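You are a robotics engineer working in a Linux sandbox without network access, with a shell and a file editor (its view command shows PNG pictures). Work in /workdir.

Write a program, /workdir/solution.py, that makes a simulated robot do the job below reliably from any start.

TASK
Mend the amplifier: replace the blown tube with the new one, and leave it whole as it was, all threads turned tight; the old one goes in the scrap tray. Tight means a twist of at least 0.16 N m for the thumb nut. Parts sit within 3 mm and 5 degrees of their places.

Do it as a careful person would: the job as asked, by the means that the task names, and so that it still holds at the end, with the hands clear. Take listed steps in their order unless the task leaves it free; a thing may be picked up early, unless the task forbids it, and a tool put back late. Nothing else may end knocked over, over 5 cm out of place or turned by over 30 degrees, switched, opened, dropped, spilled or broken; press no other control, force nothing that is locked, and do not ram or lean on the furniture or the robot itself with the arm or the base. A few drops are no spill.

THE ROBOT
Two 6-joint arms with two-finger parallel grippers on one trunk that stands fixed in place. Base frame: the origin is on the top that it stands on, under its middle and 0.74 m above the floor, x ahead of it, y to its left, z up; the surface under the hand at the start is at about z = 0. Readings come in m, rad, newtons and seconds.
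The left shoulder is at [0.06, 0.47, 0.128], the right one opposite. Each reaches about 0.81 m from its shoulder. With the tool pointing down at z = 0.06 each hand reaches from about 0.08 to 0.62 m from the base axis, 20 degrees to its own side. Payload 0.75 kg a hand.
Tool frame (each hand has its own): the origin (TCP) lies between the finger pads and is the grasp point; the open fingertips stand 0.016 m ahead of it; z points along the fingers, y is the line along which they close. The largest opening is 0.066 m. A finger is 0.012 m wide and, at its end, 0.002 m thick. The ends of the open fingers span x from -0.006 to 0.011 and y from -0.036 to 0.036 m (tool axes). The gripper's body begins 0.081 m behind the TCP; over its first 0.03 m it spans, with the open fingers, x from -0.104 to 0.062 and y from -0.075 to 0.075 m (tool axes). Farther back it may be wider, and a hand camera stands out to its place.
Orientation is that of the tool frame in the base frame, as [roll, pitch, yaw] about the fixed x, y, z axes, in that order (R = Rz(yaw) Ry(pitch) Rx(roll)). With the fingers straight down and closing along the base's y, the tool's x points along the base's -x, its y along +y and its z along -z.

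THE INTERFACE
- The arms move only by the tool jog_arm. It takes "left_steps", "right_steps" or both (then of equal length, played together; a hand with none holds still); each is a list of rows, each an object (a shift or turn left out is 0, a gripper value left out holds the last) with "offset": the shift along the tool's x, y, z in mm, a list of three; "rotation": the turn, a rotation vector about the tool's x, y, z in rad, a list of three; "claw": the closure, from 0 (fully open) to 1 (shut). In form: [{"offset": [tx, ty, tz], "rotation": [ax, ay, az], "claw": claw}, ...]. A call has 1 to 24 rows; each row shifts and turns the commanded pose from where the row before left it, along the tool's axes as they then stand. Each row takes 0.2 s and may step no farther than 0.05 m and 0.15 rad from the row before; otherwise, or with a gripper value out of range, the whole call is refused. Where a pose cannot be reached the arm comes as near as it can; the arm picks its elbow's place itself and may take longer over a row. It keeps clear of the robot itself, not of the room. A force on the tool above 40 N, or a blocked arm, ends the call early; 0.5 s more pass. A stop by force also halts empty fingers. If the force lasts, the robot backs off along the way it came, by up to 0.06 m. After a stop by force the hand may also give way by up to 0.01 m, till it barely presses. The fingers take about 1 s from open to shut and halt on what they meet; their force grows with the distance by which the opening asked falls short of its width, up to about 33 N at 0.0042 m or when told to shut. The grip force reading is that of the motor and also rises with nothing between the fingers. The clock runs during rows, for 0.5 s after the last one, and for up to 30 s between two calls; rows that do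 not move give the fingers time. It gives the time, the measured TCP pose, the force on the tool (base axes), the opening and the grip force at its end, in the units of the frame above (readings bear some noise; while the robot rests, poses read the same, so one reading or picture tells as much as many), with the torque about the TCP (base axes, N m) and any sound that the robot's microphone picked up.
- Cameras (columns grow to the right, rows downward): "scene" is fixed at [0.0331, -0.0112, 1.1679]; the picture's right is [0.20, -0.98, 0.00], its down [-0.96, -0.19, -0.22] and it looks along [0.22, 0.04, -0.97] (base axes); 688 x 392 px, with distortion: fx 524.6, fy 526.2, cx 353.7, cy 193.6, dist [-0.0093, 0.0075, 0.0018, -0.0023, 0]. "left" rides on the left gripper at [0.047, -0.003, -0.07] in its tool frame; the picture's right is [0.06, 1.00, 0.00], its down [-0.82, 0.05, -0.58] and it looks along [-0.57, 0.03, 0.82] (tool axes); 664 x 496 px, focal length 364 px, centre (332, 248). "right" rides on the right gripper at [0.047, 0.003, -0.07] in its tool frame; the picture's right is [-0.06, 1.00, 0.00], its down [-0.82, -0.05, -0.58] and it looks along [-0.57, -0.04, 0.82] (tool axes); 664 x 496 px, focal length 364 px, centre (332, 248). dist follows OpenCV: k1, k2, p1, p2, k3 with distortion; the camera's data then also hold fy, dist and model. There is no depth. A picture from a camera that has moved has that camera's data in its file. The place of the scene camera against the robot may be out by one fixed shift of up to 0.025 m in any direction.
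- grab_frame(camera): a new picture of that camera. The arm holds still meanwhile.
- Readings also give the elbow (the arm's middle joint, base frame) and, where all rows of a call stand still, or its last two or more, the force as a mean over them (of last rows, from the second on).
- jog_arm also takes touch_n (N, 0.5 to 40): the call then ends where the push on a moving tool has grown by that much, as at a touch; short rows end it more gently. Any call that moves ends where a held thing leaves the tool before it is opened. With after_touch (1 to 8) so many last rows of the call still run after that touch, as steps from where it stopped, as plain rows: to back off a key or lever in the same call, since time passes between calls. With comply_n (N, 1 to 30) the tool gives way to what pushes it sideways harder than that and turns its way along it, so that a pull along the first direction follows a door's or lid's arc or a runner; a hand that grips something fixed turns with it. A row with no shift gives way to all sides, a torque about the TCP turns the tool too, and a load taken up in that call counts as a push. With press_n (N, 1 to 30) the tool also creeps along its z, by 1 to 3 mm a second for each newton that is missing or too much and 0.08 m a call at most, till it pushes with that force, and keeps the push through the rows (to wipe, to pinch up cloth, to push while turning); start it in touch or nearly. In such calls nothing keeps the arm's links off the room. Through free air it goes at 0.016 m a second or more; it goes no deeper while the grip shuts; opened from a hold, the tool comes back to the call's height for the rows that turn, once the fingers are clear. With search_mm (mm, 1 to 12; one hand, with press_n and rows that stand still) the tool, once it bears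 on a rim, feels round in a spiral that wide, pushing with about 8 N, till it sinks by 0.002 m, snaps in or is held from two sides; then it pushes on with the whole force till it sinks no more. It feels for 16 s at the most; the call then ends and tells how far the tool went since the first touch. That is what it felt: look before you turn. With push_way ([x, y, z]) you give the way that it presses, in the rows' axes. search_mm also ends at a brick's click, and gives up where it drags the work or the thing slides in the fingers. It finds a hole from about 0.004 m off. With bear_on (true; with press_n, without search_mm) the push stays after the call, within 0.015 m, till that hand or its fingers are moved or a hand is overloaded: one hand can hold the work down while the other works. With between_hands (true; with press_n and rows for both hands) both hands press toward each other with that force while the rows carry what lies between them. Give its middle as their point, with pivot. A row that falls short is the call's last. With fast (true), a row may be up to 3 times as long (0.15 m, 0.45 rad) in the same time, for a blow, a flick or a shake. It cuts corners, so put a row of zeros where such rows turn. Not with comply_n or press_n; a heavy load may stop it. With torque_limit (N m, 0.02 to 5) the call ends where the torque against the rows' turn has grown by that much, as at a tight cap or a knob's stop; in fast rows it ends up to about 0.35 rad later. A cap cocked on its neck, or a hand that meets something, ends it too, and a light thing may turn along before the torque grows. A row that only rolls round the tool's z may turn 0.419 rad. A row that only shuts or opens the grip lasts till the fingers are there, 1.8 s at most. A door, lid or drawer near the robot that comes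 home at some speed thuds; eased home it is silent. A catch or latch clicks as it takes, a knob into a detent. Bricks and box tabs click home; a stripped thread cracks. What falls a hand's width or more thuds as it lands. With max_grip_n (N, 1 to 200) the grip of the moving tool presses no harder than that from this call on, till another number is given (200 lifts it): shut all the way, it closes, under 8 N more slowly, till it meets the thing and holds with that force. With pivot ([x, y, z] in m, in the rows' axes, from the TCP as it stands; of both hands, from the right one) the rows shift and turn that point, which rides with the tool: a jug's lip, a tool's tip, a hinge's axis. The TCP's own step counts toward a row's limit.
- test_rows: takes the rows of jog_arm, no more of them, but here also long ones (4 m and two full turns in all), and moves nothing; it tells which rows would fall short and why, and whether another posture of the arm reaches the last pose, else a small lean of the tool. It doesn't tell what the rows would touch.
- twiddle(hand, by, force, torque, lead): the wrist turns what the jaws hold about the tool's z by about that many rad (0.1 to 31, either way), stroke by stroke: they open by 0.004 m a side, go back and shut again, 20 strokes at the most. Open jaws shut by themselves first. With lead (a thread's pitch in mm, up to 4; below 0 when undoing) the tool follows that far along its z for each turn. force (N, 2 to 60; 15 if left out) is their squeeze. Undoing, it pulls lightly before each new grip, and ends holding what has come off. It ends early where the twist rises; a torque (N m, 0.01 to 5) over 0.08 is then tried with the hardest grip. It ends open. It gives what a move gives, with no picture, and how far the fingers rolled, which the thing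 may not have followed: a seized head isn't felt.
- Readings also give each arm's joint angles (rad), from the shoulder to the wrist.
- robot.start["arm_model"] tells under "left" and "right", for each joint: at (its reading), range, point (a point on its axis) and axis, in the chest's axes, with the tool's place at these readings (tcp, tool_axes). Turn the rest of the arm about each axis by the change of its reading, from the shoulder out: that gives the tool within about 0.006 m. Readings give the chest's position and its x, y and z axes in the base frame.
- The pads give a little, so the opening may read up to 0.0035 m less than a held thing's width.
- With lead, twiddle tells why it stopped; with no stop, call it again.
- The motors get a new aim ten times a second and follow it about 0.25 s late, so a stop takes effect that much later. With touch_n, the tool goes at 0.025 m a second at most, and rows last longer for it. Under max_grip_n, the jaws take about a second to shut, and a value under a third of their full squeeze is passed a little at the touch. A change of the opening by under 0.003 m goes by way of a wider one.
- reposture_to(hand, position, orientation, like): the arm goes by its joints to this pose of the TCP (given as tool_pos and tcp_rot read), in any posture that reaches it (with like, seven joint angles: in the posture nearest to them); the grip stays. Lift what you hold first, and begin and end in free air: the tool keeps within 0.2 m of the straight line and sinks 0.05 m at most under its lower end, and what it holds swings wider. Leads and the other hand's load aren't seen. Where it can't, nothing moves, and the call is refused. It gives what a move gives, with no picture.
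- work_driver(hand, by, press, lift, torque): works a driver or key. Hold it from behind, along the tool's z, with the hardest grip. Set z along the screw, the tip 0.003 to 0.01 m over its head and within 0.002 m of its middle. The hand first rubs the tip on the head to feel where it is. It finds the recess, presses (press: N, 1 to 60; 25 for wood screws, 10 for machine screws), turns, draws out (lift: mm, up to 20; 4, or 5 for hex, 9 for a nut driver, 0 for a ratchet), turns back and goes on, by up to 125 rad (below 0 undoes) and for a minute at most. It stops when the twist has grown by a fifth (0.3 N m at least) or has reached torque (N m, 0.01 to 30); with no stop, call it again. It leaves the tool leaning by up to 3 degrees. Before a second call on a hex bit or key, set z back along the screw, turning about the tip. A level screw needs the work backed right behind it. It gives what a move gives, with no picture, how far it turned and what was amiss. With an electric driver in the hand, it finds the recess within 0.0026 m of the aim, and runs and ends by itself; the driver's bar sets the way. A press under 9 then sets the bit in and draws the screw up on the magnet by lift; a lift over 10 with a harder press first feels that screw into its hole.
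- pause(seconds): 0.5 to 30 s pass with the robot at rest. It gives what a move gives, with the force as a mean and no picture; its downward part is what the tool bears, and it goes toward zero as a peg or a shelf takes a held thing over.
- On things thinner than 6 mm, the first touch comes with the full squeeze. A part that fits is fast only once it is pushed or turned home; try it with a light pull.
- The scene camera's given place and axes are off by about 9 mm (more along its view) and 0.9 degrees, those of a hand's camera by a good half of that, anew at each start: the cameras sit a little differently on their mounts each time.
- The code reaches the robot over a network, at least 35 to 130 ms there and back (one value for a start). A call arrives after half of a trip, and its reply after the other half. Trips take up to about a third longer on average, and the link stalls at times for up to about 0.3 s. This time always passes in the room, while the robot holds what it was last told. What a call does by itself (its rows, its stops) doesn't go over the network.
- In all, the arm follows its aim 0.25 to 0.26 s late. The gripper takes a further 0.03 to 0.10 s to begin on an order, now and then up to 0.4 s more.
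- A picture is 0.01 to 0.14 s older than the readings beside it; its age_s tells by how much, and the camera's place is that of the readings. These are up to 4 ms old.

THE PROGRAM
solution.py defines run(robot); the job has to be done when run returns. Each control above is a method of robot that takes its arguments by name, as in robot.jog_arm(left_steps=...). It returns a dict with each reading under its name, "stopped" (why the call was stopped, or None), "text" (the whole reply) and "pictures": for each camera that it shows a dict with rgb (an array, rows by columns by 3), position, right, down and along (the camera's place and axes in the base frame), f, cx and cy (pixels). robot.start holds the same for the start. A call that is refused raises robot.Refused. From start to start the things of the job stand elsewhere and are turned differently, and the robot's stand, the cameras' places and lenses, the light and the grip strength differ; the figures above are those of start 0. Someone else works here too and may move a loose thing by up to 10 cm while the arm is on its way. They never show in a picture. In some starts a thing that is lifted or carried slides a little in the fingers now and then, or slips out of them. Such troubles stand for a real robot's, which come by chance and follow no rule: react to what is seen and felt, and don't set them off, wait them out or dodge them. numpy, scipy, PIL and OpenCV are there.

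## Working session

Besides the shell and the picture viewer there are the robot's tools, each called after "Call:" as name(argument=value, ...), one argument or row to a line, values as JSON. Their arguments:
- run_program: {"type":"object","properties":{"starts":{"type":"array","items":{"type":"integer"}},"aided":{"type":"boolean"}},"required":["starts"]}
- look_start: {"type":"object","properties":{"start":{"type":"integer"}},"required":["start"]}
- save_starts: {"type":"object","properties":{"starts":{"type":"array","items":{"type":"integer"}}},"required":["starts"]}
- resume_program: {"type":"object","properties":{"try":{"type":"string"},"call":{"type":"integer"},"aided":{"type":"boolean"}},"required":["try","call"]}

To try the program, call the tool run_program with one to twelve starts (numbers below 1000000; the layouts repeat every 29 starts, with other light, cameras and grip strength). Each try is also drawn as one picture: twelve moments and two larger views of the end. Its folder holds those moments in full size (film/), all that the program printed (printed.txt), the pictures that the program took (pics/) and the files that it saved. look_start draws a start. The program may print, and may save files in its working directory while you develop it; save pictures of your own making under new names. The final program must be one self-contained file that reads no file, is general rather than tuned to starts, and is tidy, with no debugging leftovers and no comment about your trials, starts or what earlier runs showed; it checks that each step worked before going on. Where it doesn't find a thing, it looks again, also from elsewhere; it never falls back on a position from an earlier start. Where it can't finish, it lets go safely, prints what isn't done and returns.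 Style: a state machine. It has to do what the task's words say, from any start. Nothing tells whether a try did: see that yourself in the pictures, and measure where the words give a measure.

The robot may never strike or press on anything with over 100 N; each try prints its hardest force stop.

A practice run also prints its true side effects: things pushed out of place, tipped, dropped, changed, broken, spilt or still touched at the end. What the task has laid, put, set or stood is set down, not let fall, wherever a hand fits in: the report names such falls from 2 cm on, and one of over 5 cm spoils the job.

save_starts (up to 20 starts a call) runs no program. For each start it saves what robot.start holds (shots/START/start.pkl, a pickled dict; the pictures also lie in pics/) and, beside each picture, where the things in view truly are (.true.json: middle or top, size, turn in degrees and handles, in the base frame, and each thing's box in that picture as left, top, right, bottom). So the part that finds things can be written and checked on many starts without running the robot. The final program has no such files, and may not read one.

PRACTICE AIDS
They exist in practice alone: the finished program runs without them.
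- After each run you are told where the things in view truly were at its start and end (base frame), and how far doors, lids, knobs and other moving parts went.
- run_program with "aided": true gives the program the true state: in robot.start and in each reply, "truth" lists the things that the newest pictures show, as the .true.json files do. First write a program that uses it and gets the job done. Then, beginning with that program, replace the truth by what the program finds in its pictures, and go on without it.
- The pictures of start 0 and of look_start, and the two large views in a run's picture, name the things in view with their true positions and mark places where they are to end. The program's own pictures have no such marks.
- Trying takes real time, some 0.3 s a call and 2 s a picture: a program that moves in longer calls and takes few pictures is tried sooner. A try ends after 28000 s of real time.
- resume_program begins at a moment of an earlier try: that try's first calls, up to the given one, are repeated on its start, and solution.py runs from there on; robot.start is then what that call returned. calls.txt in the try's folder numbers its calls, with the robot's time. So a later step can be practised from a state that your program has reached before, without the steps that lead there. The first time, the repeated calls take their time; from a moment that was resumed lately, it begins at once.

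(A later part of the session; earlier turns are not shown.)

View /workdir/view/a.png

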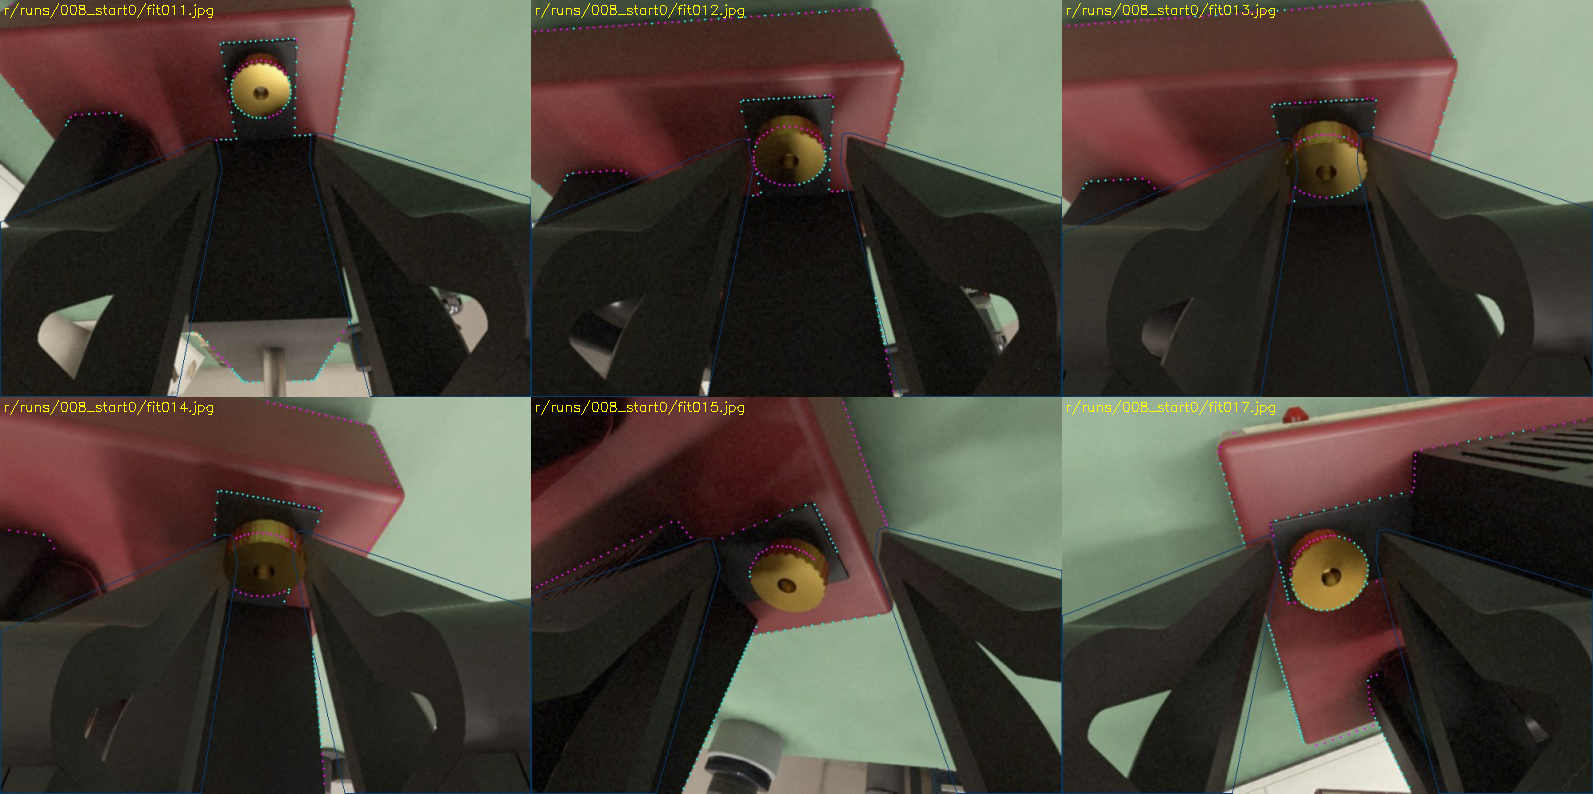

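```bash
cd /workdir && ls . src exp tools runs && wc -l src/* exp/*
```

```text
.:
exp
pics
runs
shots
solution.py
src
start0
tools
view

exp:
base.py
common.py
dev.py
e1.py
e2.py
e3.py
e4.py
e5.py
e6.py

runs:
003_start0
004_start1
004_start33
004_start37
005_start4
006_start1
007_start0
008_start0

src:
10_geometry.py
20_shapes.py
30_vision.py
40_arm.py

tools:
ba.py
kin.py
last
mont.py
summ.py
t1.py
t2.py
t3.py
t4.py
t5.py
t6.py
t7.py
t8.py
vis.py
  158 src/10_geometry.py
   35 src/20_shapes.py
  228 src/30_vision.py
  213 src/40_arm.py
   62 exp/base.py
   12 exp/common.py
   54 exp/dev.py
   22 exp/e1.py
   32 exp/e2.py
   23 exp/e3.py
   10 exp/e4.py
   17 exp/e5.py
   16 exp/e6.py
  882 total
```

```bash
cd /workdir && cat src/10_geometry.py src/20_shapes.py src/30_vision.py
```

```text
"""Replace the blown tube of the amplifier.

The job is a state machine (class Job, at the end).  Things are found by fitting outlines of
their known shapes to the pictures.  The same fits calibrate the arms' joints and the hand
cameras while the job runs, so poses below are true poses unless they are called readings.
"""
import itertools
import math

import cv2
import numpy as np
from numpy.linalg import inv, norm
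from scipy.spatial import ConvexHull
from scipy.spatial.transform import Rotation

MM = 0.001
DEG = math.pi / 180
UP = np.array([0.0, 0.0, 1.0])


class Trouble(Exception):
    """A step did not work."""


# ---------------------------------------------------------------- geometry

def turn(vector):
    return cv2.Rodrigues(np.asarray(vector, float))[0]


def turn_of(matrix):
    return Rotation.from_matrix(matrix[:3, :3]).as_rotvec()


def frame(rotation=None, at=(0, 0, 0)):
    pose = np.eye(4)
    if rotation is not None:
        pose[:3, :3] = rotation
    pose[:3, 3] = at
    return pose


def step_pose(step):
    return frame(turn(step[:3]), step[3:])


def pose_step(pose):
    return np.r_[turn_of(pose), pose[:3, 3]]


def flat_pose(x, y, yaw, z=0.0):
    return frame(turn(UP * yaw), (x, y, z))


def apply(pose, points):
    return np.asarray(points) @ pose[:3, :3].T + pose[:3, 3]


def shifted(pose, shift):
    return frame(pose[:3, :3], pose[:3, 3] + shift)


def raised(pose, height):
    return shifted(pose, UP * height)


def swung(pose, vector, centre):
    """The pose turned by a rotation vector about a point."""
    rotation = turn(vector)
    return frame(rotation, centre - rotation @ centre) @ pose


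def unit(vectors):
    return vectors / np.maximum(norm(vectors, axis=-1, keepdims=True), 1e-12)


def wrap(angle):
    return (angle + math.pi) % (2 * math.pi) - math.pi


def bearing(vector):
    return math.atan2(vector[1], vector[0])


def level(angle):
    return np.array([math.cos(angle), math.sin(angle), 0.0])


def turn_between(a, b):
    """The shortest rotation vector that takes direction a to direction b."""
    axis = np.cross(a, b)
    return unit(axis) * math.atan2(norm(axis), np.dot(a, b))


def ramp(value, zero, one):
    return np.clip((value - zero) / (one - zero), 0, 1)


def hand_pose(at, heading, tilt=0.0):
    """Fingers down, the camera looking toward heading; tilt leans the fingers that way."""
    return frame(turn(UP * heading) @ turn([0, -tilt, 0]) @ np.diag([-1.0, 1.0, -1.0]), at)


class Solid:
    """The convex hull of points, rounded by a radius.  Without a colour it only hides things."""

    def __init__(self, points, colour=None, radius=0.0):
        self.points, self.colour, self.radius = np.asarray(points, float), colour, radius
        hull = ConvexHull(self.points)
        faces = hull.equations
        face, corner = np.nonzero(hull.neighbors > np.arange(len(faces))[:, None])
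        other = hull.neighbors[face, corner]
        sharp = (faces[face, :3] * faces[other, :3]).sum(1) < 0.99999
        self.edges = np.c_[hull.simplices[face, corner - 1], hull.simplices[face, corner - 2]][sharp]
        self.sides = faces[np.c_[face, other][sharp]]
        self.planes = np.unique(faces.round(7), axis=0)

    def outline(self, eye, gap):
        """Points of the outline seen from eye, gap rad apart, and their outward normals."""
        facing = self.sides[..., :3] @ eye + self.sides[..., 3] > 0
        a, b = self.points[self.edges[facing[:, 0] != facing[:, 1]].T]
        normal = unit(np.cross(a - eye, b - eye))
        normal *= -np.sign(normal @ (self.points.mean(0) - eye))[:, None]
        count = np.maximum(1, np.round(norm(unit(a - eye) - unit(b - eye), axis=1) / gap)).astype(int)
        edge = np.repeat(np.arange(len(a)), count)
        share = (np.arange(len(edge)) - (np.cumsum(count) - count)[edge] + 0.5) / count[edge]
        return a[edge] + (b - a)[edge] * share[:, None] + normal[edge] * self.radius, normal[edge]

    def blocks(self, eye, points, length=1.0):
        """Which rays from eye through the points meet the solid, up to length times as far."""
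        slope = (points - eye) @ self.planes[:, :3].T
        room = self.radius - self.planes[:, :3] @ eye - self.planes[:, 3]
        cut = room / np.where(abs(slope) < 1e-12, 1e-12, slope)
        enter = np.where(slope < 0, cut, 0).max(1, initial=0)
        leave = np.where(slope >= 0, cut, length).min(1, initial=length)
        return enter < leave

    def distance(self, points):
        """A lower bound of the points' distances, below zero inside."""
        return (points @ self.planes[:, :3].T + self.planes[:, 3]).max(-1) - self.radius


def box(xs, ys, zs, colour=None, radius=0.0):
    """A box from its ranges in mm."""
    ranges = [(low + radius, high - radius) for low, high in (xs, ys, zs)]
    return Solid(np.array(list(itertools.product(*ranges))) * MM, colour, radius * MM)


def lathe(profile, colour=None, at=(0, 0), sides=20):
    """An upright round solid from (radius, height) pairs in mm."""
    ring = np.array([level(a) for a in np.arange(sides) * 2 * math.pi / sides]) / math.cos(math.pi / sides)
    return Solid(np.vstack([ring * r + [*at, z] for r, z in profile]) * MM, colour)


def placed(solids, pose, coloured=False):
    return [Solid(apply(pose, s.points), s.colour if coloured else None, s.radius) for s in solids]


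# ---------------------------------------------------------------- shapes
# The amplifier's frame: on the table under the middle socket, x toward the transformers.

TABLE_RGB = np.array([116, 145, 112])
CHASSIS = [
    box((-40, 120), (-150, 150), (8, 58), 'red', 4),
    box((73.7, 98.3), (-109.5, -30.5), (58, 123.5), 'dark'),
    box((73.7, 98.3), (44.5, 105.5), (58, 111.3), 'dark'),
    box((58, 114), (-104, -36), (58, 118)),
    box((58, 114), (49, 101), (58, 106)),
    lathe([(13.2, 109.7), (13.2, 110)], 'light', (90, 4)),
    lathe([(13.2, 58), (9, 100)], None, (90, 4)),
    box((-41, -40), (-143, 143), (0, 49)),
    box((-53, -40), (10, 85), (22, 44)),
]
CAGE = [
    box((-29, 29), (-88, 88), (58, 156), 'dark'),
    box((-16, 16), (-140, 140), (58, 60), 'dark'),
    box((-6, 6), (-52, 52), (156, 189)),
]
NUT = [lathe([(12.5, 12), (12.5, 15)], 'brass')]
DECK = 58 * MM
NUT_SEAT = 60 * MM
STUD_Y = 126 * MM


def finger_solids(width, colour='black', whole=False):
    """The fingers in the tool frame: their tapered ends, or the whole of them."""
    layers = [((-0.3, 9.4), (-0.55, 1.1), 14.6), ((-14.9, 18.3), (3.1, 21.0), -30.0)]
    if whole:
        layers += [((-22, 23), (4.5, 27), -47.0), ((-28, -10), (6.3, 27), -70.0)]
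    points = np.array([[x, y, z] for xs, ys, z in layers for x in xs for y in ys]) * MM + [0, width / 2, 0]
    return [Solid(points * [1, side, 1], colour) for side in (1, -1)]


# ---------------------------------------------------------------- vision

def sample(image, pixels):
    pixels = pixels.astype(np.float32)
    return cv2.remap(image, pixels[..., 0], pixels[..., 1], cv2.INTER_LINEAR, borderMode=cv2.BORDER_REPLICATE)


class View:
    """A picture, its colour classes (0 to 1 a pixel) and its camera."""

    def __init__(self, picture):
        rgb, self.focal = np.ascontiguousarray(picture['rgb']), picture['f']
        self.centre = np.array([picture['cx'], picture['cy']]) - 0.5
        self.size = np.array(rgb.shape[1::-1])
        if 'dist' in picture:
            lens = np.array([[self.focal, 0, self.centre[0]], [0, picture['fy'], self.centre[1]], [0, 0, 1]])
            plain = lens.copy()
            plain[1, 1] = self.focal
            rgb = cv2.undistort(rgb, lens, np.array(picture['dist'], float), None, plain)
        axes = np.c_[picture['right'], picture['down'], picture['along']]
        self.pose = frame(Rotation.from_matrix(axes).as_matrix(), picture['position'])
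        self.image = cv2.GaussianBlur(rgb.astype(np.float32), (0, 0), 0.8)
        self.hidden = np.zeros(rgb.shape[:2], np.float32)
        self.maps = self.classify()

    def hues(self):
        r, g, b = np.moveaxis(self.image + 6, 2, 0)
        return np.log(r / g), np.log(g / b), self.image.max(2)

    def balance(self):
        """Even out colour cast and brightness by the green table."""
        warm, gold, value = self.hues()
        table = self.image[(warm < 0) & (gold - warm > 0.3) & (value > 60)]
        if len(table) > 0.01 * value.size:
            self.image *= (TABLE_RGB / np.percentile(table, 70, axis=0)).clip(0.7, 1.4).astype(np.float32)

    def classify(self):
        glare = ramp(self.image[..., 0], 215, 240)
        self.balance()
        warm, gold, value = self.hues()
        green = ramp(gold - warm, 0.17, 0.33) * ramp(warm, -0.02, -0.1) * ramp(value, 22, 40)
        red = ramp(warm - gold, 0.1, 0.32) * ramp(gold, 0.4, 0.22)
        yellow = ramp(gold, 0.4, 0.7) * ramp(warm, -0.1, 0) * ramp(warm, 0.65, 0.5)
        grey = np.clip(1 - green - red - yellow, 0, 1)
        return dict(green=green, red=red, yellow=yellow, thing=1 - green, black=ramp(value, 70, 45),
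                    dark=grey * ramp(value, 125, 95), light=grey * ramp(value, 95, 125),
                    brass=np.maximum(yellow, glare), crimson=ramp(warm - 1.5 * gold, 0.3, 0.6))

    def pixels(self, points):
        """Pixels of points that are given in the camera's frame."""
        return points[..., :2] / np.maximum(points[..., 2:], 1e-3) * self.focal + self.centre

    def project(self, points):
        return self.pixels(apply(inv(self.pose), points))

    def shows(self, pixels, margin=4):
        inside = ((pixels > margin) & (pixels < self.size - 1 - margin)).all(-1)
        column, row = np.moveaxis(np.clip(pixels, 0, self.size - 1).astype(int), -1, 0)
        return inside & (self.hidden[row, column] < 0.5)

    def on_plane(self, pixel, height):
        ray = self.pose[:3, :3] @ np.r_[(pixel - self.centre) / self.focal, 1]
        return self.pose[:3, 3] + ray * (height - self.pose[2, 3]) / min(ray[2], -1e-3)

    def hide(self, solids, pose, margin=5):
        """Rule out the part of the picture that these solids cover."""
        for solid in solids:
            hull = cv2.convexHull(self.project(apply(pose, solid.points)).clip(-9000, 9000).astype(np.int32))
            cv2.fillConvexPoly(self.hidden, hull, 1)
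            cv2.polylines(self.hidden, [hull], True, 1, 2 * margin)

    def outline(self, camera, solids, keep=None, gap=6):
        """Visible outline points, normals and colours; camera is the pose in the solids' frame."""
        eye = camera[:3, 3]
        parts = [(*s.outline(eye, gap / self.focal), k) for k, s in enumerate(solids) if s.colour]
        points, normals = (np.vstack([part[i] for part in parts]) for i in (0, 1))
        owner = np.concatenate([np.full(len(part[0]), part[2]) for part in parts])
        colours = np.array([s.colour or '' for s in solids])[owner]
        seen = apply(inv(camera), points)
        good = (seen[:, 2] > 0.01) & self.shows(self.pixels(seen))
        if keep:
            good &= keep(points)
        aside = normals * seen[:, 2:] * 3 / self.focal
        near = eye + (points - eye) * 0.985
        for k, solid in enumerate(solids):
            i = np.flatnonzero(good & (owner != k))
            alike = (colours[i] == solid.colour) | (solid.colour is None)
            good[i] = ~(solid.blocks(eye, near[i] - aside[i]) | solid.blocks(eye, near[i] + aside[i])
                        | alike & solid.blocks(eye, points[i] + aside[i], 9))
        return points[good], normals[good], colours[good]

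    def classes_at(self, pixels, colours):
        """Each row of pixels looked up in the map of that row's colour."""
        found = np.zeros(pixels.shape[:2], np.float32)
        for colour in set(colours):
            found[colours == colour] = sample(self.maps[colour], pixels[colours == colour])
        return found

    def find_edges(self, pixels, ways, colours, reach):
        """How far along ways each colour ends, in pixels, and whether it does so within reach."""
        half = 4
        steps = np.arange(-reach - half, reach + half + 1.0)
        classes = self.classes_at(pixels[:, None] + ways[:, None] * steps[:, None], colours)
        kernel = np.r_[np.ones(half), 0, -np.ones(half)].astype(np.float32) / half
        drop, steps = cv2.filter2D(classes, -1, kernel[None])[:, half:-half], steps[half:-half]
        best = (drop - 0.25 * abs(steps) / reach).argmax(1)
        offset, across = steps[best], ways[:, None, ::-1] * [1, -1]
        for _ in range(2):
            line = pixels[:, None] + ways[:, None] * (offset[:, None] + np.arange(-3, 3.1, 0.5))[..., None]
            shades = sum(sample(self.image, line + across * a) for a in (-1.5, 0, 1.5)) / 3
            outer = shades[:, -2:].mean(1, keepdims=True)
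            change = shades[:, :2].mean(1, keepdims=True) - outer
            contrast = (change ** 2).sum(2) + 1e-6
            offset = offset + 6.5 * ((((shades - outer) * change).sum(2) / contrast).clip(0, 1).mean(1) - 0.5)
        return offset, (drop[np.arange(len(best)), best] > 0.45) & (contrast[:, 0] > 15 ** 2)


class Fit:
    """Fits unknowns x (prior: zero mean, covariance cov) so that outlines meet the pictures' edges.

    camera(view, x) is the camera's pose in the frame of the solids.  The results are x, cov,
    count (outline points that lie on an edge) and score (their share).
    """

    def __init__(self, views, solids, camera, cov, keep=None, tries=3):
        self.views, self.solids, self.camera, self.keep = views, solids, camera, keep
        values, vectors = np.linalg.eigh(cov)
        self.root = vectors * np.sqrt(values.clip(0))
        results = [self.refine(start) for start in self.starts(tries)]
        self.score, self.count, white, information = max(results, key=lambda r: r[0] - 0.002 * r[2] @ r[2])
        self.x, self.cov = self.root @ white, self.root @ inv(information) @ self.root.T

    def linearise(self, view, white):
        """Outline pixels, their normals and colours, and how they move with the whitened unknowns."""
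        x = self.root @ white
        camera = self.camera(view, x)
        back = inv(camera)
        moves = np.array([back @ self.camera(view, x + 1e-5 * e) for e in np.eye(len(x))])
        moves = np.c_[moves[:, 2, 1], moves[:, 0, 2], moves[:, 1, 0], moves[:, :3, 3]].T / 1e-5 @ self.root
        points, normals, colours = view.outline(camera, self.solids, self.keep)
        seen = apply(back, points)
        flow = -np.cross(moves[:3].T, seen[:, None]) - moves[3:].T
        depth = seen[:, None, 2:]
        flow = (flow[..., :2] - flow[..., 2:] * seen[:, None, :2] / depth) * view.focal / depth
        return view.pixels(seen), unit((normals @ camera[:3, :3])[:, :2]), colours, flow

    def starts(self, tries):
        """The most promising of many draws from the prior."""
        draws = np.random.default_rng(0).normal(0, 1.2, (2500, self.root.shape[1]))
        draws[0] = 0
        merit, widest = -0.002 * (draws ** 2).sum(1) * 6 / draws.shape[1], 0.0
        for view in self.views:
            pixels, ways, colours, flow = self.linearise(view, draws[0])
            if len(pixels):
                spread = math.sqrt((flow ** 2).sum((1, 2)).mean() / 2)
                widest = max(widest, spread)
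                moved = pixels[:, None] + np.einsum('kn,pnc->pkc', draws, flow, optimize=True)
                for band in (2, np.clip(spread / 3, 3, 9)):
                    aside = ways[:, None] * band
                    drop = view.classes_at(moved - aside, colours) - view.classes_at(moved + aside, colours)
                    merit += drop.mean(0) / len(self.views)
        return draws[:1] if widest < 2 else draws[np.argsort(-merit)[:tries]]

    def refine(self, white):
        for reach in (10, 7, 4, 3, 3):
            offsets, slopes, total = [np.zeros(0)], [np.zeros((0, len(white)))], 0
            for view in self.views:
                pixels, ways, colours, flow = self.linearise(view, white)
                total += len(pixels)
                if len(pixels):
                    offset, found = view.find_edges(pixels, ways, colours, reach)
                    offsets.append(offset[found])
                    slopes.append((flow * ways[:, None]).sum(2)[found])
            misses, slopes = np.concatenate(offsets), np.vstack(slopes)
            scale = max(1.0, reach / 2.5)
            for _ in range(4):
                weight = 0.5 / (1 + (misses / scale) ** 2) ** 2 / scale ** 2
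                information = slopes.T @ (slopes * weight[:, None]) + np.eye(len(white))
                change = np.linalg.solve(information, slopes.T @ (weight * misses) - white)
                white, misses = white + change, misses - slopes @ change
        count = int((abs(misses) < 1.5).sum())
        return count / max(total, 10), count, white, information


def fit_thing(views, solids, guess, turns, shifts, **options):
    """Fit a thing's pose; turns (degrees) and shifts (mm) are the guess's spreads in its own axes."""
    spread = np.r_[np.multiply(turns, DEG), np.multiply(shifts, MM)]
    fit = Fit(views, solids, lambda view, x: inv(guess @ step_pose(x)) @ view.pose, np.diag(spread ** 2), **options)
    fit.pose = guess @ step_pose(fit.x)
    return fit


def blobs(mask, least):
    """(area, middle) of the mask's patches, the largest first."""
    _, _, stats, middles = cv2.connectedComponentsWithStats(mask.astype(np.uint8))
    order = np.argsort(-stats[1:, 4]) + 1
    return [(stats[k, 4], middles[k]) for k in order if stats[k, 4] >= least]


def table_grid(xs, ys, pitch, height=0.0):
    x, y = np.meshgrid(np.arange(*xs, pitch), np.arange(*ys, pitch), indexing='ij')
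    return np.stack([x, y, np.full_like(x, height)], -1)


def find_amplifier(view):
    """The fit of the amplifier in one picture, or None."""
    spots = table_grid((0, 0.65), (-0.6, 0.6), 0.008, DECK).reshape(-1, 3)
    spots = spots[view.shows(view.project(spots))]
    if len(spots) < 10:
        return None
    spread = 0.06 * view.focal / np.median(norm(spots - view.pose[:3, 3], axis=1))
    redness = sample(cv2.GaussianBlur(view.maps['crimson'], (0, 0), spread), view.project(spots)[None])[0]
    spots = spots[np.argsort(-redness)[:1500]]
    solids, guesses = CHASSIS + CAGE, []
    for yaw in np.arange(0, 360, 7.5) * DEG:
        pose = flat_pose(*(spots[0] - 0.04 * level(yaw))[:2], yaw)
        camera = inv(pose) @ view.pose
        points, normals, colours = view.outline(camera, solids)
        if len(points) > 20:
            moved = view.project(apply(pose, points)[:, None] + spots - spots[0])
            aside = 3 * unit((normals @ camera[:3, :3])[:, None, :2])
            merit = (view.classes_at(moved - aside, colours) - view.classes_at(moved + aside, colours)).mean(0)
            guesses.append((merit.max(), shifted(pose, spots[merit.argmax()] - spots[0])))
    guesses.sort(key=lambda guess: -guess[0])
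    fits = [fit_thing([view], solids, pose, (0.5, 0.5, 4), (8, 8, 3), tries=1) for _, pose in guesses[:5]]
    return max((fit for fit in fits if fit.score > 0.35 and fit.count > 22), key=lambda fit: fit.count, default=None)
```

```bash
cd /workdir && cat src/40_arm.py exp/dev.py exp/common.py exp/e6.py
```

```text
# ---------------------------------------------------------------- arms

class Calibration:
    """A Kalman filter over the amplifier's place and each arm's joint and camera errors."""

    OFFSET, SLACK, MOUNT = slice(0, 6), slice(6, 12), slice(12, 18)
    SLACK_SPREAD = np.array([0.15, 0.1, 0.1, 0.25, 0.25, 0.25]) * DEG
    DRIFT = np.array([0.05, 0.15, 0.2, 0.3, 0.3, 0.1]) * DEG

    def __init__(self):
        spread = np.r_[np.full(6, 2 * DEG), self.SLACK_SPREAD, np.full(3, 0.35 * DEG), 4 * MM, 4 * MM, 8 * MM]
        self.x = np.zeros(39)
        self.cov = np.diag(np.r_[np.zeros(3), spread, spread] ** 2)
        self.index = dict(left=np.arange(3, 21), right=np.arange(21, 39))

    def set_amplifier(self, pose, spread):
        self.x[:3] = *pose[:2, 3], bearing(pose[:3, 0])
        self.cov[:3, :3] += np.diag([spread, spread, 1.5 * spread]) ** 2

    def age(self, side, travel):
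        """Let the joint errors wander over this much joint travel."""
        slack, offset = self.index[side][self.SLACK], self.index[side][self.OFFSET]
        kept = np.exp(-0.1 - abs(travel) / 0.03)
        self.x[slack] *= kept
        self.cov[slack] *= kept[:, None]
        self.cov[:, slack] *= kept
        self.cov[slack, slack] += self.SLACK_SPREAD ** 2 * (1 - kept ** 2)
        self.cov[offset, offset] += self.DRIFT ** 2 * min(norm(travel[:5]), 1.5)

    def update(self, view, solids, camera, least_score, **options):
        fit = Fit([view], solids, lambda _, x: camera(self.x + x), self.cov, **options)
        good = fit.score >= least_score and fit.count >= 20
        if good:
            self.x, self.cov = self.x + fit.x, fit.cov
        return good


class Arm:
    """One arm: its kinematics, its moves and its camera."""

    UPPER, ELBOW_SET, FOREARM, HAND = 0.3, 0.05955, 0.3, 0.1997
    LOWEST = np.array([-3.05, -1.81, 0.5, -3.05, 0.1, -3.05])
    HIGHEST = np.array([3.05, 1.22, 3.1, 3.05, 2.199, 3.05])
    FRICTION = np.array([3.0, 11.0, 10.0, 1.0, 5.0, 3.0]) * 1e-3   # lead that a joint needs to move
    WIDEST = 66 * MM

    def __init__(self, robot, side, calibration):
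        self.robot, self.side, self.calibration = robot, side, calibration
        start = robot.start
        self.shoulder = np.add(start['chest position'], start['arm_model'][side]['point'][1]).round(3)
        mirror = 1 if side == 'left' else -1
        axes = [[0.06 * mirror, -0.8165, -0.5742], [0.9982, 0.049 * mirror, 0.0345 * mirror], [0, -0.5752, 0.818]]
        self.stated_mount = frame(Rotation.from_matrix(axes).as_matrix(), (0.0473, -0.003 * mirror, -0.069))
        self.note(start)
        self.aim = self.joints.copy()
        self.bias, self.way = np.zeros(6), np.zeros(6)
        self.joints_at_picture = self.joints

    # ---- kinematics

    def forward(self, q):
        base = turn(UP * q[0])
        upper, fore = base @ turn([0, q[1], 0]), base @ turn([0, q[1] + q[2], 0])
        tool = fore @ turn(UP * q[3]) @ turn([0, q[4], 0]) @ turn(UP * q[5])
        wrist = self.shoulder + upper @ [self.ELBOW_SET, 0, self.UPPER] + fore[:, 2] * self.FOREARM
        return frame(tool, wrist + tool[:, 2] * self.HAND)

    def inverse(self, pose):
        """Joint angles, elbow up; out of reach the elbow comes out straight."""
        wrist = pose[:3, 3] - self.HAND * pose[:3, 2] - self.shoulder
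        out, span, upper = norm(wrist[:2]), norm(wrist), math.hypot(self.UPPER, self.ELBOW_SET)
        bend = math.acos(np.clip((upper ** 2 + span ** 2 - self.FOREARM ** 2) / (2 * upper * span), -1, 1))
        lift = math.atan2(out, wrist[2]) - bend
        fore = math.atan2(out - upper * math.sin(lift), wrist[2] - upper * math.cos(lift))
        lift -= math.atan2(self.ELBOW_SET, self.UPPER)
        m = (turn(UP * bearing(wrist)) @ turn([0, fore, 0])).T @ pose[:3, :3]
        return np.array([bearing(wrist), lift, fore - lift, math.atan2(m[1, 2], m[0, 2]),
                         math.acos(np.clip(m[2, 2], -1, 1)), math.atan2(m[2, 1], -m[2, 0])])

    def errors(self, x=None):
        return (self.calibration.x if x is None else x)[self.calibration.index[self.side]]

    def offsets(self, x=None):
        return self.errors(x)[Calibration.OFFSET] + self.errors(x)[Calibration.SLACK]

    def mount(self, x=None):
        return self.stated_mount @ step_pose(self.errors(x)[Calibration.MOUNT])

    @property
    def pose(self):
        return self.forward(self.joints + self.offsets())

    def leeway(self, pose):
        """How far, in rad, the nearest joint is from its limit; below zero out of reach."""
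        q = self.inverse(pose) - self.offsets()
        return min((q - self.LOWEST).min(), (self.HIGHEST - q).min())

    def outward(self, point):
        return bearing(np.subtract(point[:2], self.shoulder[:2]))

    def leaned(self, pose):
        """The pose, with the fingers leaned away from the shoulder as far as its reach needs."""
        axis = level(self.outward(pose[:3, 3]) - math.pi / 2)
        for lean in np.arange(0, 60) * DEG:
            result = swung(pose, axis * lean, pose[:3, 3])
            q = self.inverse(result) - self.offsets()
            if q[2] > self.LOWEST[2] and q[4] < self.HIGHEST[4] - 0.03:
                return result
        raise Trouble(f'the {self.side} hand cannot reach {pose[:3, 3].round(3)}')

    # ---- moves

    def note(self, reply):
        self.reply = reply
        rotation = Rotation.from_euler('xyz', reply[f'{self.side}_tcp_rot']).as_matrix()
        self.joints = self.inverse(frame(rotation, reply[f'{self.side}_tool_pos']))
        self.width = reply[f'{self.side}_width']
        self.force = np.array(reply[f'{self.side}_force'])
        self.torque = np.array(reply[f'{self.side}_ft_torque'])

    def lose_aim(self):
        """The robot has changed the commanded pose by itself: take it to be where the arm is."""
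        self.aim = self.joints + self.bias

    def play(self, rows, **options):
        """Play rows; returns why they were stopped, or None."""
        for first in range(0, len(rows), 24):
            self.note(self.robot.jog_arm(**{f'{self.side}_steps': rows[first:first + 24]}, **options))
            if self.reply['stopped'] or 'press_n' in options:
                self.lose_aim()
            if self.reply['stopped']:
                break
        return self.reply['stopped']

    def rows_to(self, aim, pace=0.035, spin=0.14):
        """Rows that take the command in a straight line to these joint angles."""
        ends = []
        for q in (self.aim, aim):
            pose = self.forward(q)
            lean = turn_between(-UP, pose[:3, 2])
            heading = bearing(-turn(-lean) @ pose[:3, 0])
            ends.append(np.r_[pose[:3, 3], lean, q[0] - q[5] + wrap(heading - q[0] + q[5])])
        change = ends[1] - ends[0]
        count = max(1, math.ceil(norm(change[:3]) / pace), math.ceil((norm(change[3:6]) + abs(change[6])) / spin))
        way = [frame(turn(s[3:6]), s[:3]) @ hand_pose((0, 0, 0), s[6]) for s in np.linspace(*ends, count + 1)]
        self.aim = aim
        steps = [pose_step(inv(a) @ b) for a, b in zip(way, way[1:])]
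        return [dict(offset=(s[3:] / MM).tolist(), rotation=s[:3].tolist()) for s in steps]

    def move(self, pose, pace=0.035, free=True, **options):
        """Go straight to a pose, leading each joint by its friction; a free move learns the rest."""
        goal = self.inverse(pose) - self.offsets()
        moving = abs(goal - self.joints) > 1.0e-3
        way = np.where(moving, np.sign(goal - self.joints), 0.6 * self.way)
        stopped = self.play(self.rows_to(goal + self.bias + self.FRICTION * way, pace), **options)
        self.way = way
        if free and not stopped:
            self.bias = (self.bias + np.where(moving, goal - self.joints, 0).clip(-0.02, 0.02)).clip(-0.08, 0.08)
        return stopped

    def miss(self, pose, point=(0, 0, 0)):
        """From where a point of the tool is to where it would be at this pose."""
        return apply(pose, point) - apply(self.pose, point)

    def settle(self, pose, within=0.8 * MM, point=(0, 0, 0), pace=0.035, tries=6):
        """Move in free air till a point of the tool is in place; heights count half."""
        for _ in range(tries):
            if self.move(pose, pace):
                raise Trouble(f'the {self.side} hand was stopped: {self.reply["stopped"]}')
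            if norm(self.miss(pose, point) * [1, 1, 0.5]) < within:
                return True
        return False

    def open(self, width=WIDEST):
        self.play([dict(claw=float(np.clip(1 - width / self.WIDEST, 0, 1)))])

    def grip(self, force=200):
        self.play([dict(claw=1.0), {}], max_grip_n=force)
        return self.width

    # ---- camera

    def view_of(self, picture):
        view = View(picture)
        view.joints = self.inverse(view.pose @ inv(self.stated_mount))
        self.calibration.age(self.side, view.joints - self.joints_at_picture)
        self.joints = self.joints_at_picture = view.joints
        view.pose = self.pose @ self.mount()
        return view

    def see_fingers(self, view):
        """Learn the camera's place on the hand from the fingers' outlines."""
        def keep(points):
            return points[:, 2] > np.where(points[:, 0] < 0, -22 * MM, -12 * MM)
        return self.calibration.update(view, finger_solids(self.width), self.mount, 0.65, keep=keep)

    def look(self, landmarks=None, held=(), least_score=0.5):
        """Take a picture; landmarks (solids in the amplifier's frame) make its pose exact."""
        view = self.view_of(self.robot.grab_frame(camera=self.side)['pictures'][self.side])
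        view.hide(held, self.pose)
        self.hide_fingers(view)
        view.exact = bool(landmarks) and self.calibration.update(
            view, landmarks,
            lambda x: inv(flat_pose(*x[:3])) @ self.forward(view.joints + self.offsets(x)) @ self.mount(x), least_score)
        view.pose = self.pose @ self.mount()
        view.hidden[:] = 0
        self.hide_fingers(view)
        return view

    def hide_fingers(self, view):
        view.hide(finger_solids(self.width, None, whole=True), self.pose)



# ======== dev wrapper
import pickle, time, traceback, sys
LOG=[]; TXT=open('dev.txt','w'); NCALL=[0]
def f1(a,n=1): return '['+' '.join(f'{x:.{n}f}' for x in np.ravel(a))+']'
def say(*a): print(*a,file=TXT,flush=True)
def pstr(T):
    lean=turn_between(-UP,T[:3,2]); return f1(T[:3,3]/MM)+f1(lean[:2]/DEG)+' hd %.1f'%(bearing(-turn(-lean)@T[:3,0])/DEG)
def ostr(T):
    lean=turn_between(UP,T[:3,2]); return f1(T[:3,3]/MM)+f1(lean[:2]/DEG)+' yaw %.1f'%(bearing(turn(-lean)@T[:3,0])/DEG)
class Rec:
    def __init__(s,r): s._r=r; s.start=r.start; s.Refused=r.Refused; s.truth=r.start.get('truth'); LOG.append(('start',{},r.start))
    def __getattr__(s,n):
        def f(**kw):
            o=getattr(s._r,n)(**kw); NCALL[0]+=1
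            LOG.append((n,kw,o))
            if o.get('truth'): s.truth=o['truth']
            s.lastkw=(n,{k:(v if 'steps' not in k else len(v)) for k,v in kw.items()})
            return o
        return f
_note=Arm.note
def note(s,o):
    _note(s,o)
    if not hasattr(s,'aim'): return
    std=('time_s','left_','right_','chest','left joints','right joints','truth','stops so far')
    extra=[l for l in o['text'].split('\n') if not l.startswith(std)]
    n,kw=s.robot.lastkw
    say(f"#{NCALL[0]} t{o['time_s']:.0f} {s.side[0]} {n[:3]}",*[f'{k}={v}' if 'steps' not in k else v for k,v in kw.items()],'|',pstr(s.pose),'F'+f1(s.force,0),'Tz%.2f w%.1f'%(s.torque[2],s.width/MM),*extra)
Arm.note=note
_fit=Fit.__init__; NFIT=[0]
def fit_init(s,views,solids,camera,cov,**kw):
    t=time.time(); _fit(s,views,solids,camera,cov,**kw); NFIT[0]+=1
    who=[f.name for f in traceback.extract_stack()[-4:-1]]
    w=np.linalg.lstsq(s.root,s.x,rcond=1e-6)[0]
    say(f'#{NCALL[0]}   fit{NFIT[0]} {"/".join(who[:2])} score {s.score:.2f} n {s.count} chi {norm(w):.1f} ({time.time()-t:.1f}s)')
    ims=[]
    for v in views:
        im=np.ascontiguousarray((255*(v.image[...,::-1].clip(0,255)/255)**0.7).astype(np.uint8)); c=camera(v,s.x)
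        P,N,C=v.outline(c,solids,s.keep)
        cv2.drawContours(im,cv2.findContours(v.hidden.astype(np.uint8),cv2.RETR_LIST,cv2.CHAIN_APPROX_SIMPLE)[0],-1,(120,60,0),1)
        if len(P):
            px=v.pixels(apply(inv(c),P)); off,ok=v.find_edges(px,unit((N@c[:3,:3])[:,:2]),C,3)
            for u,g in zip(px,ok&(abs(off)<1.5)): cv2.circle(im,tuple(np.round(u).astype(int)),1,(255,255,0) if g else (255,0,255),-1)
        ims.append(cv2.copyMakeBorder(im,0,496-im.shape[0],0,0,cv2.BORDER_CONSTANT))
    cv2.imwrite(f'fit{NFIT[0]:03d}.jpg',np.hstack(ims),[cv2.IMWRITE_JPEG_QUALITY,88])
Fit.__init__=fit_init
def true(robot,name):
    t=robot.truth; t=t['things'] if isinstance(t,dict) else t or []
    return [(x['centre'],x['yaw'],x['tilt']) for x in t if x['name']==name]
_run=run
def run(robot):
    try: _run(Rec(robot))
    except BaseException: say(traceback.format_exc()); print(traceback.format_exc()[-400:])
    finally: pickle.dump(LOG,open('log.pkl','wb'))
def setup(robot,side='right'):
    cal=Calibration(); arm=Arm(robot,side,cal)
    cal.set_amplifier(find_amplifier(View(robot.start['pictures']['scene'])).pose,0.02)
    arm.see_fingers(arm.view_of(robot.start['pictures'][side]))
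    other=Arm(robot,'left',cal)
    other.move(hand_pose((0.3,0.4,0.32),0))
    marks=CHASSIS+CAGE+placed(NUT,frame(None,(0,STUD_Y,NUT_SEAT)),True)+placed(NUT,frame(None,(0,-STUD_Y,NUT_SEAT)),True)
    for hd,at in ((0,(0.05,0,.27)),(1.6,(0.03,-0.03,.29)),(3.0,(0.03,-.05,.27))):
        A=flat_pose(*cal.x[:3])
        arm.move(arm.leaned(hand_pose(apply(A,at),hd,-0.25))); arm.look(marks)
    say(f1(cal.x[:3]*1000),f1(arm.errors()[:6]/DEG,2),f1(arm.errors()[12:15]/DEG,2),f1(arm.errors()[15:]/MM))
    return cal,arm,other,marks
def run(robot):
    cal,arm,other,marks=setup(robot)
    A=lambda:flat_pose(*cal.x[:3])
    P=lambda z,hd=0,px=0,pz=10:A()@hand_pose((0,-STUD_Y,z),math.pi/2+hd,16*DEG)@frame(None,(-px*MM,0,-pz*MM))
    arm.open(0.034)
    arm.move(P(0.22)); arm.look(marks)
    arm.settle(P(0.12)); arm.look(marks)
    arm.settle(P(0.085)); arm.look(marks)
    for px,pz in ((4,10),(0,10),(-4,10),(-8,10),(10,10),(14,10),(4,7),(4,13),(4,16),(4,18),(0,9)):
        arm.settle(P(0.071,0,px,pz),pace=0.005); arm.grip(8); say('=====',px,pz,f1(apply(inv(arm.pose)@A(),(0,-STUD_Y,.071))/MM),arm.width); 
        if (px,pz)==(4,10): arm.look(marks)
        arm.open(0.034)
    for k in range(3):
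        arm.note(robot.twiddle(hand='right',by=-3.0,lead=-1.0)); arm.lose_aim(); arm.look(marks); say('=====',true(robot,'thumb nut'))
    for k in range(2):
        arm.note(robot.twiddle(hand='right',by=-10.0,lead=-1.0)); arm.lose_aim(); arm.look(marks); say('=====',true(robot,'thumb nut'))
```

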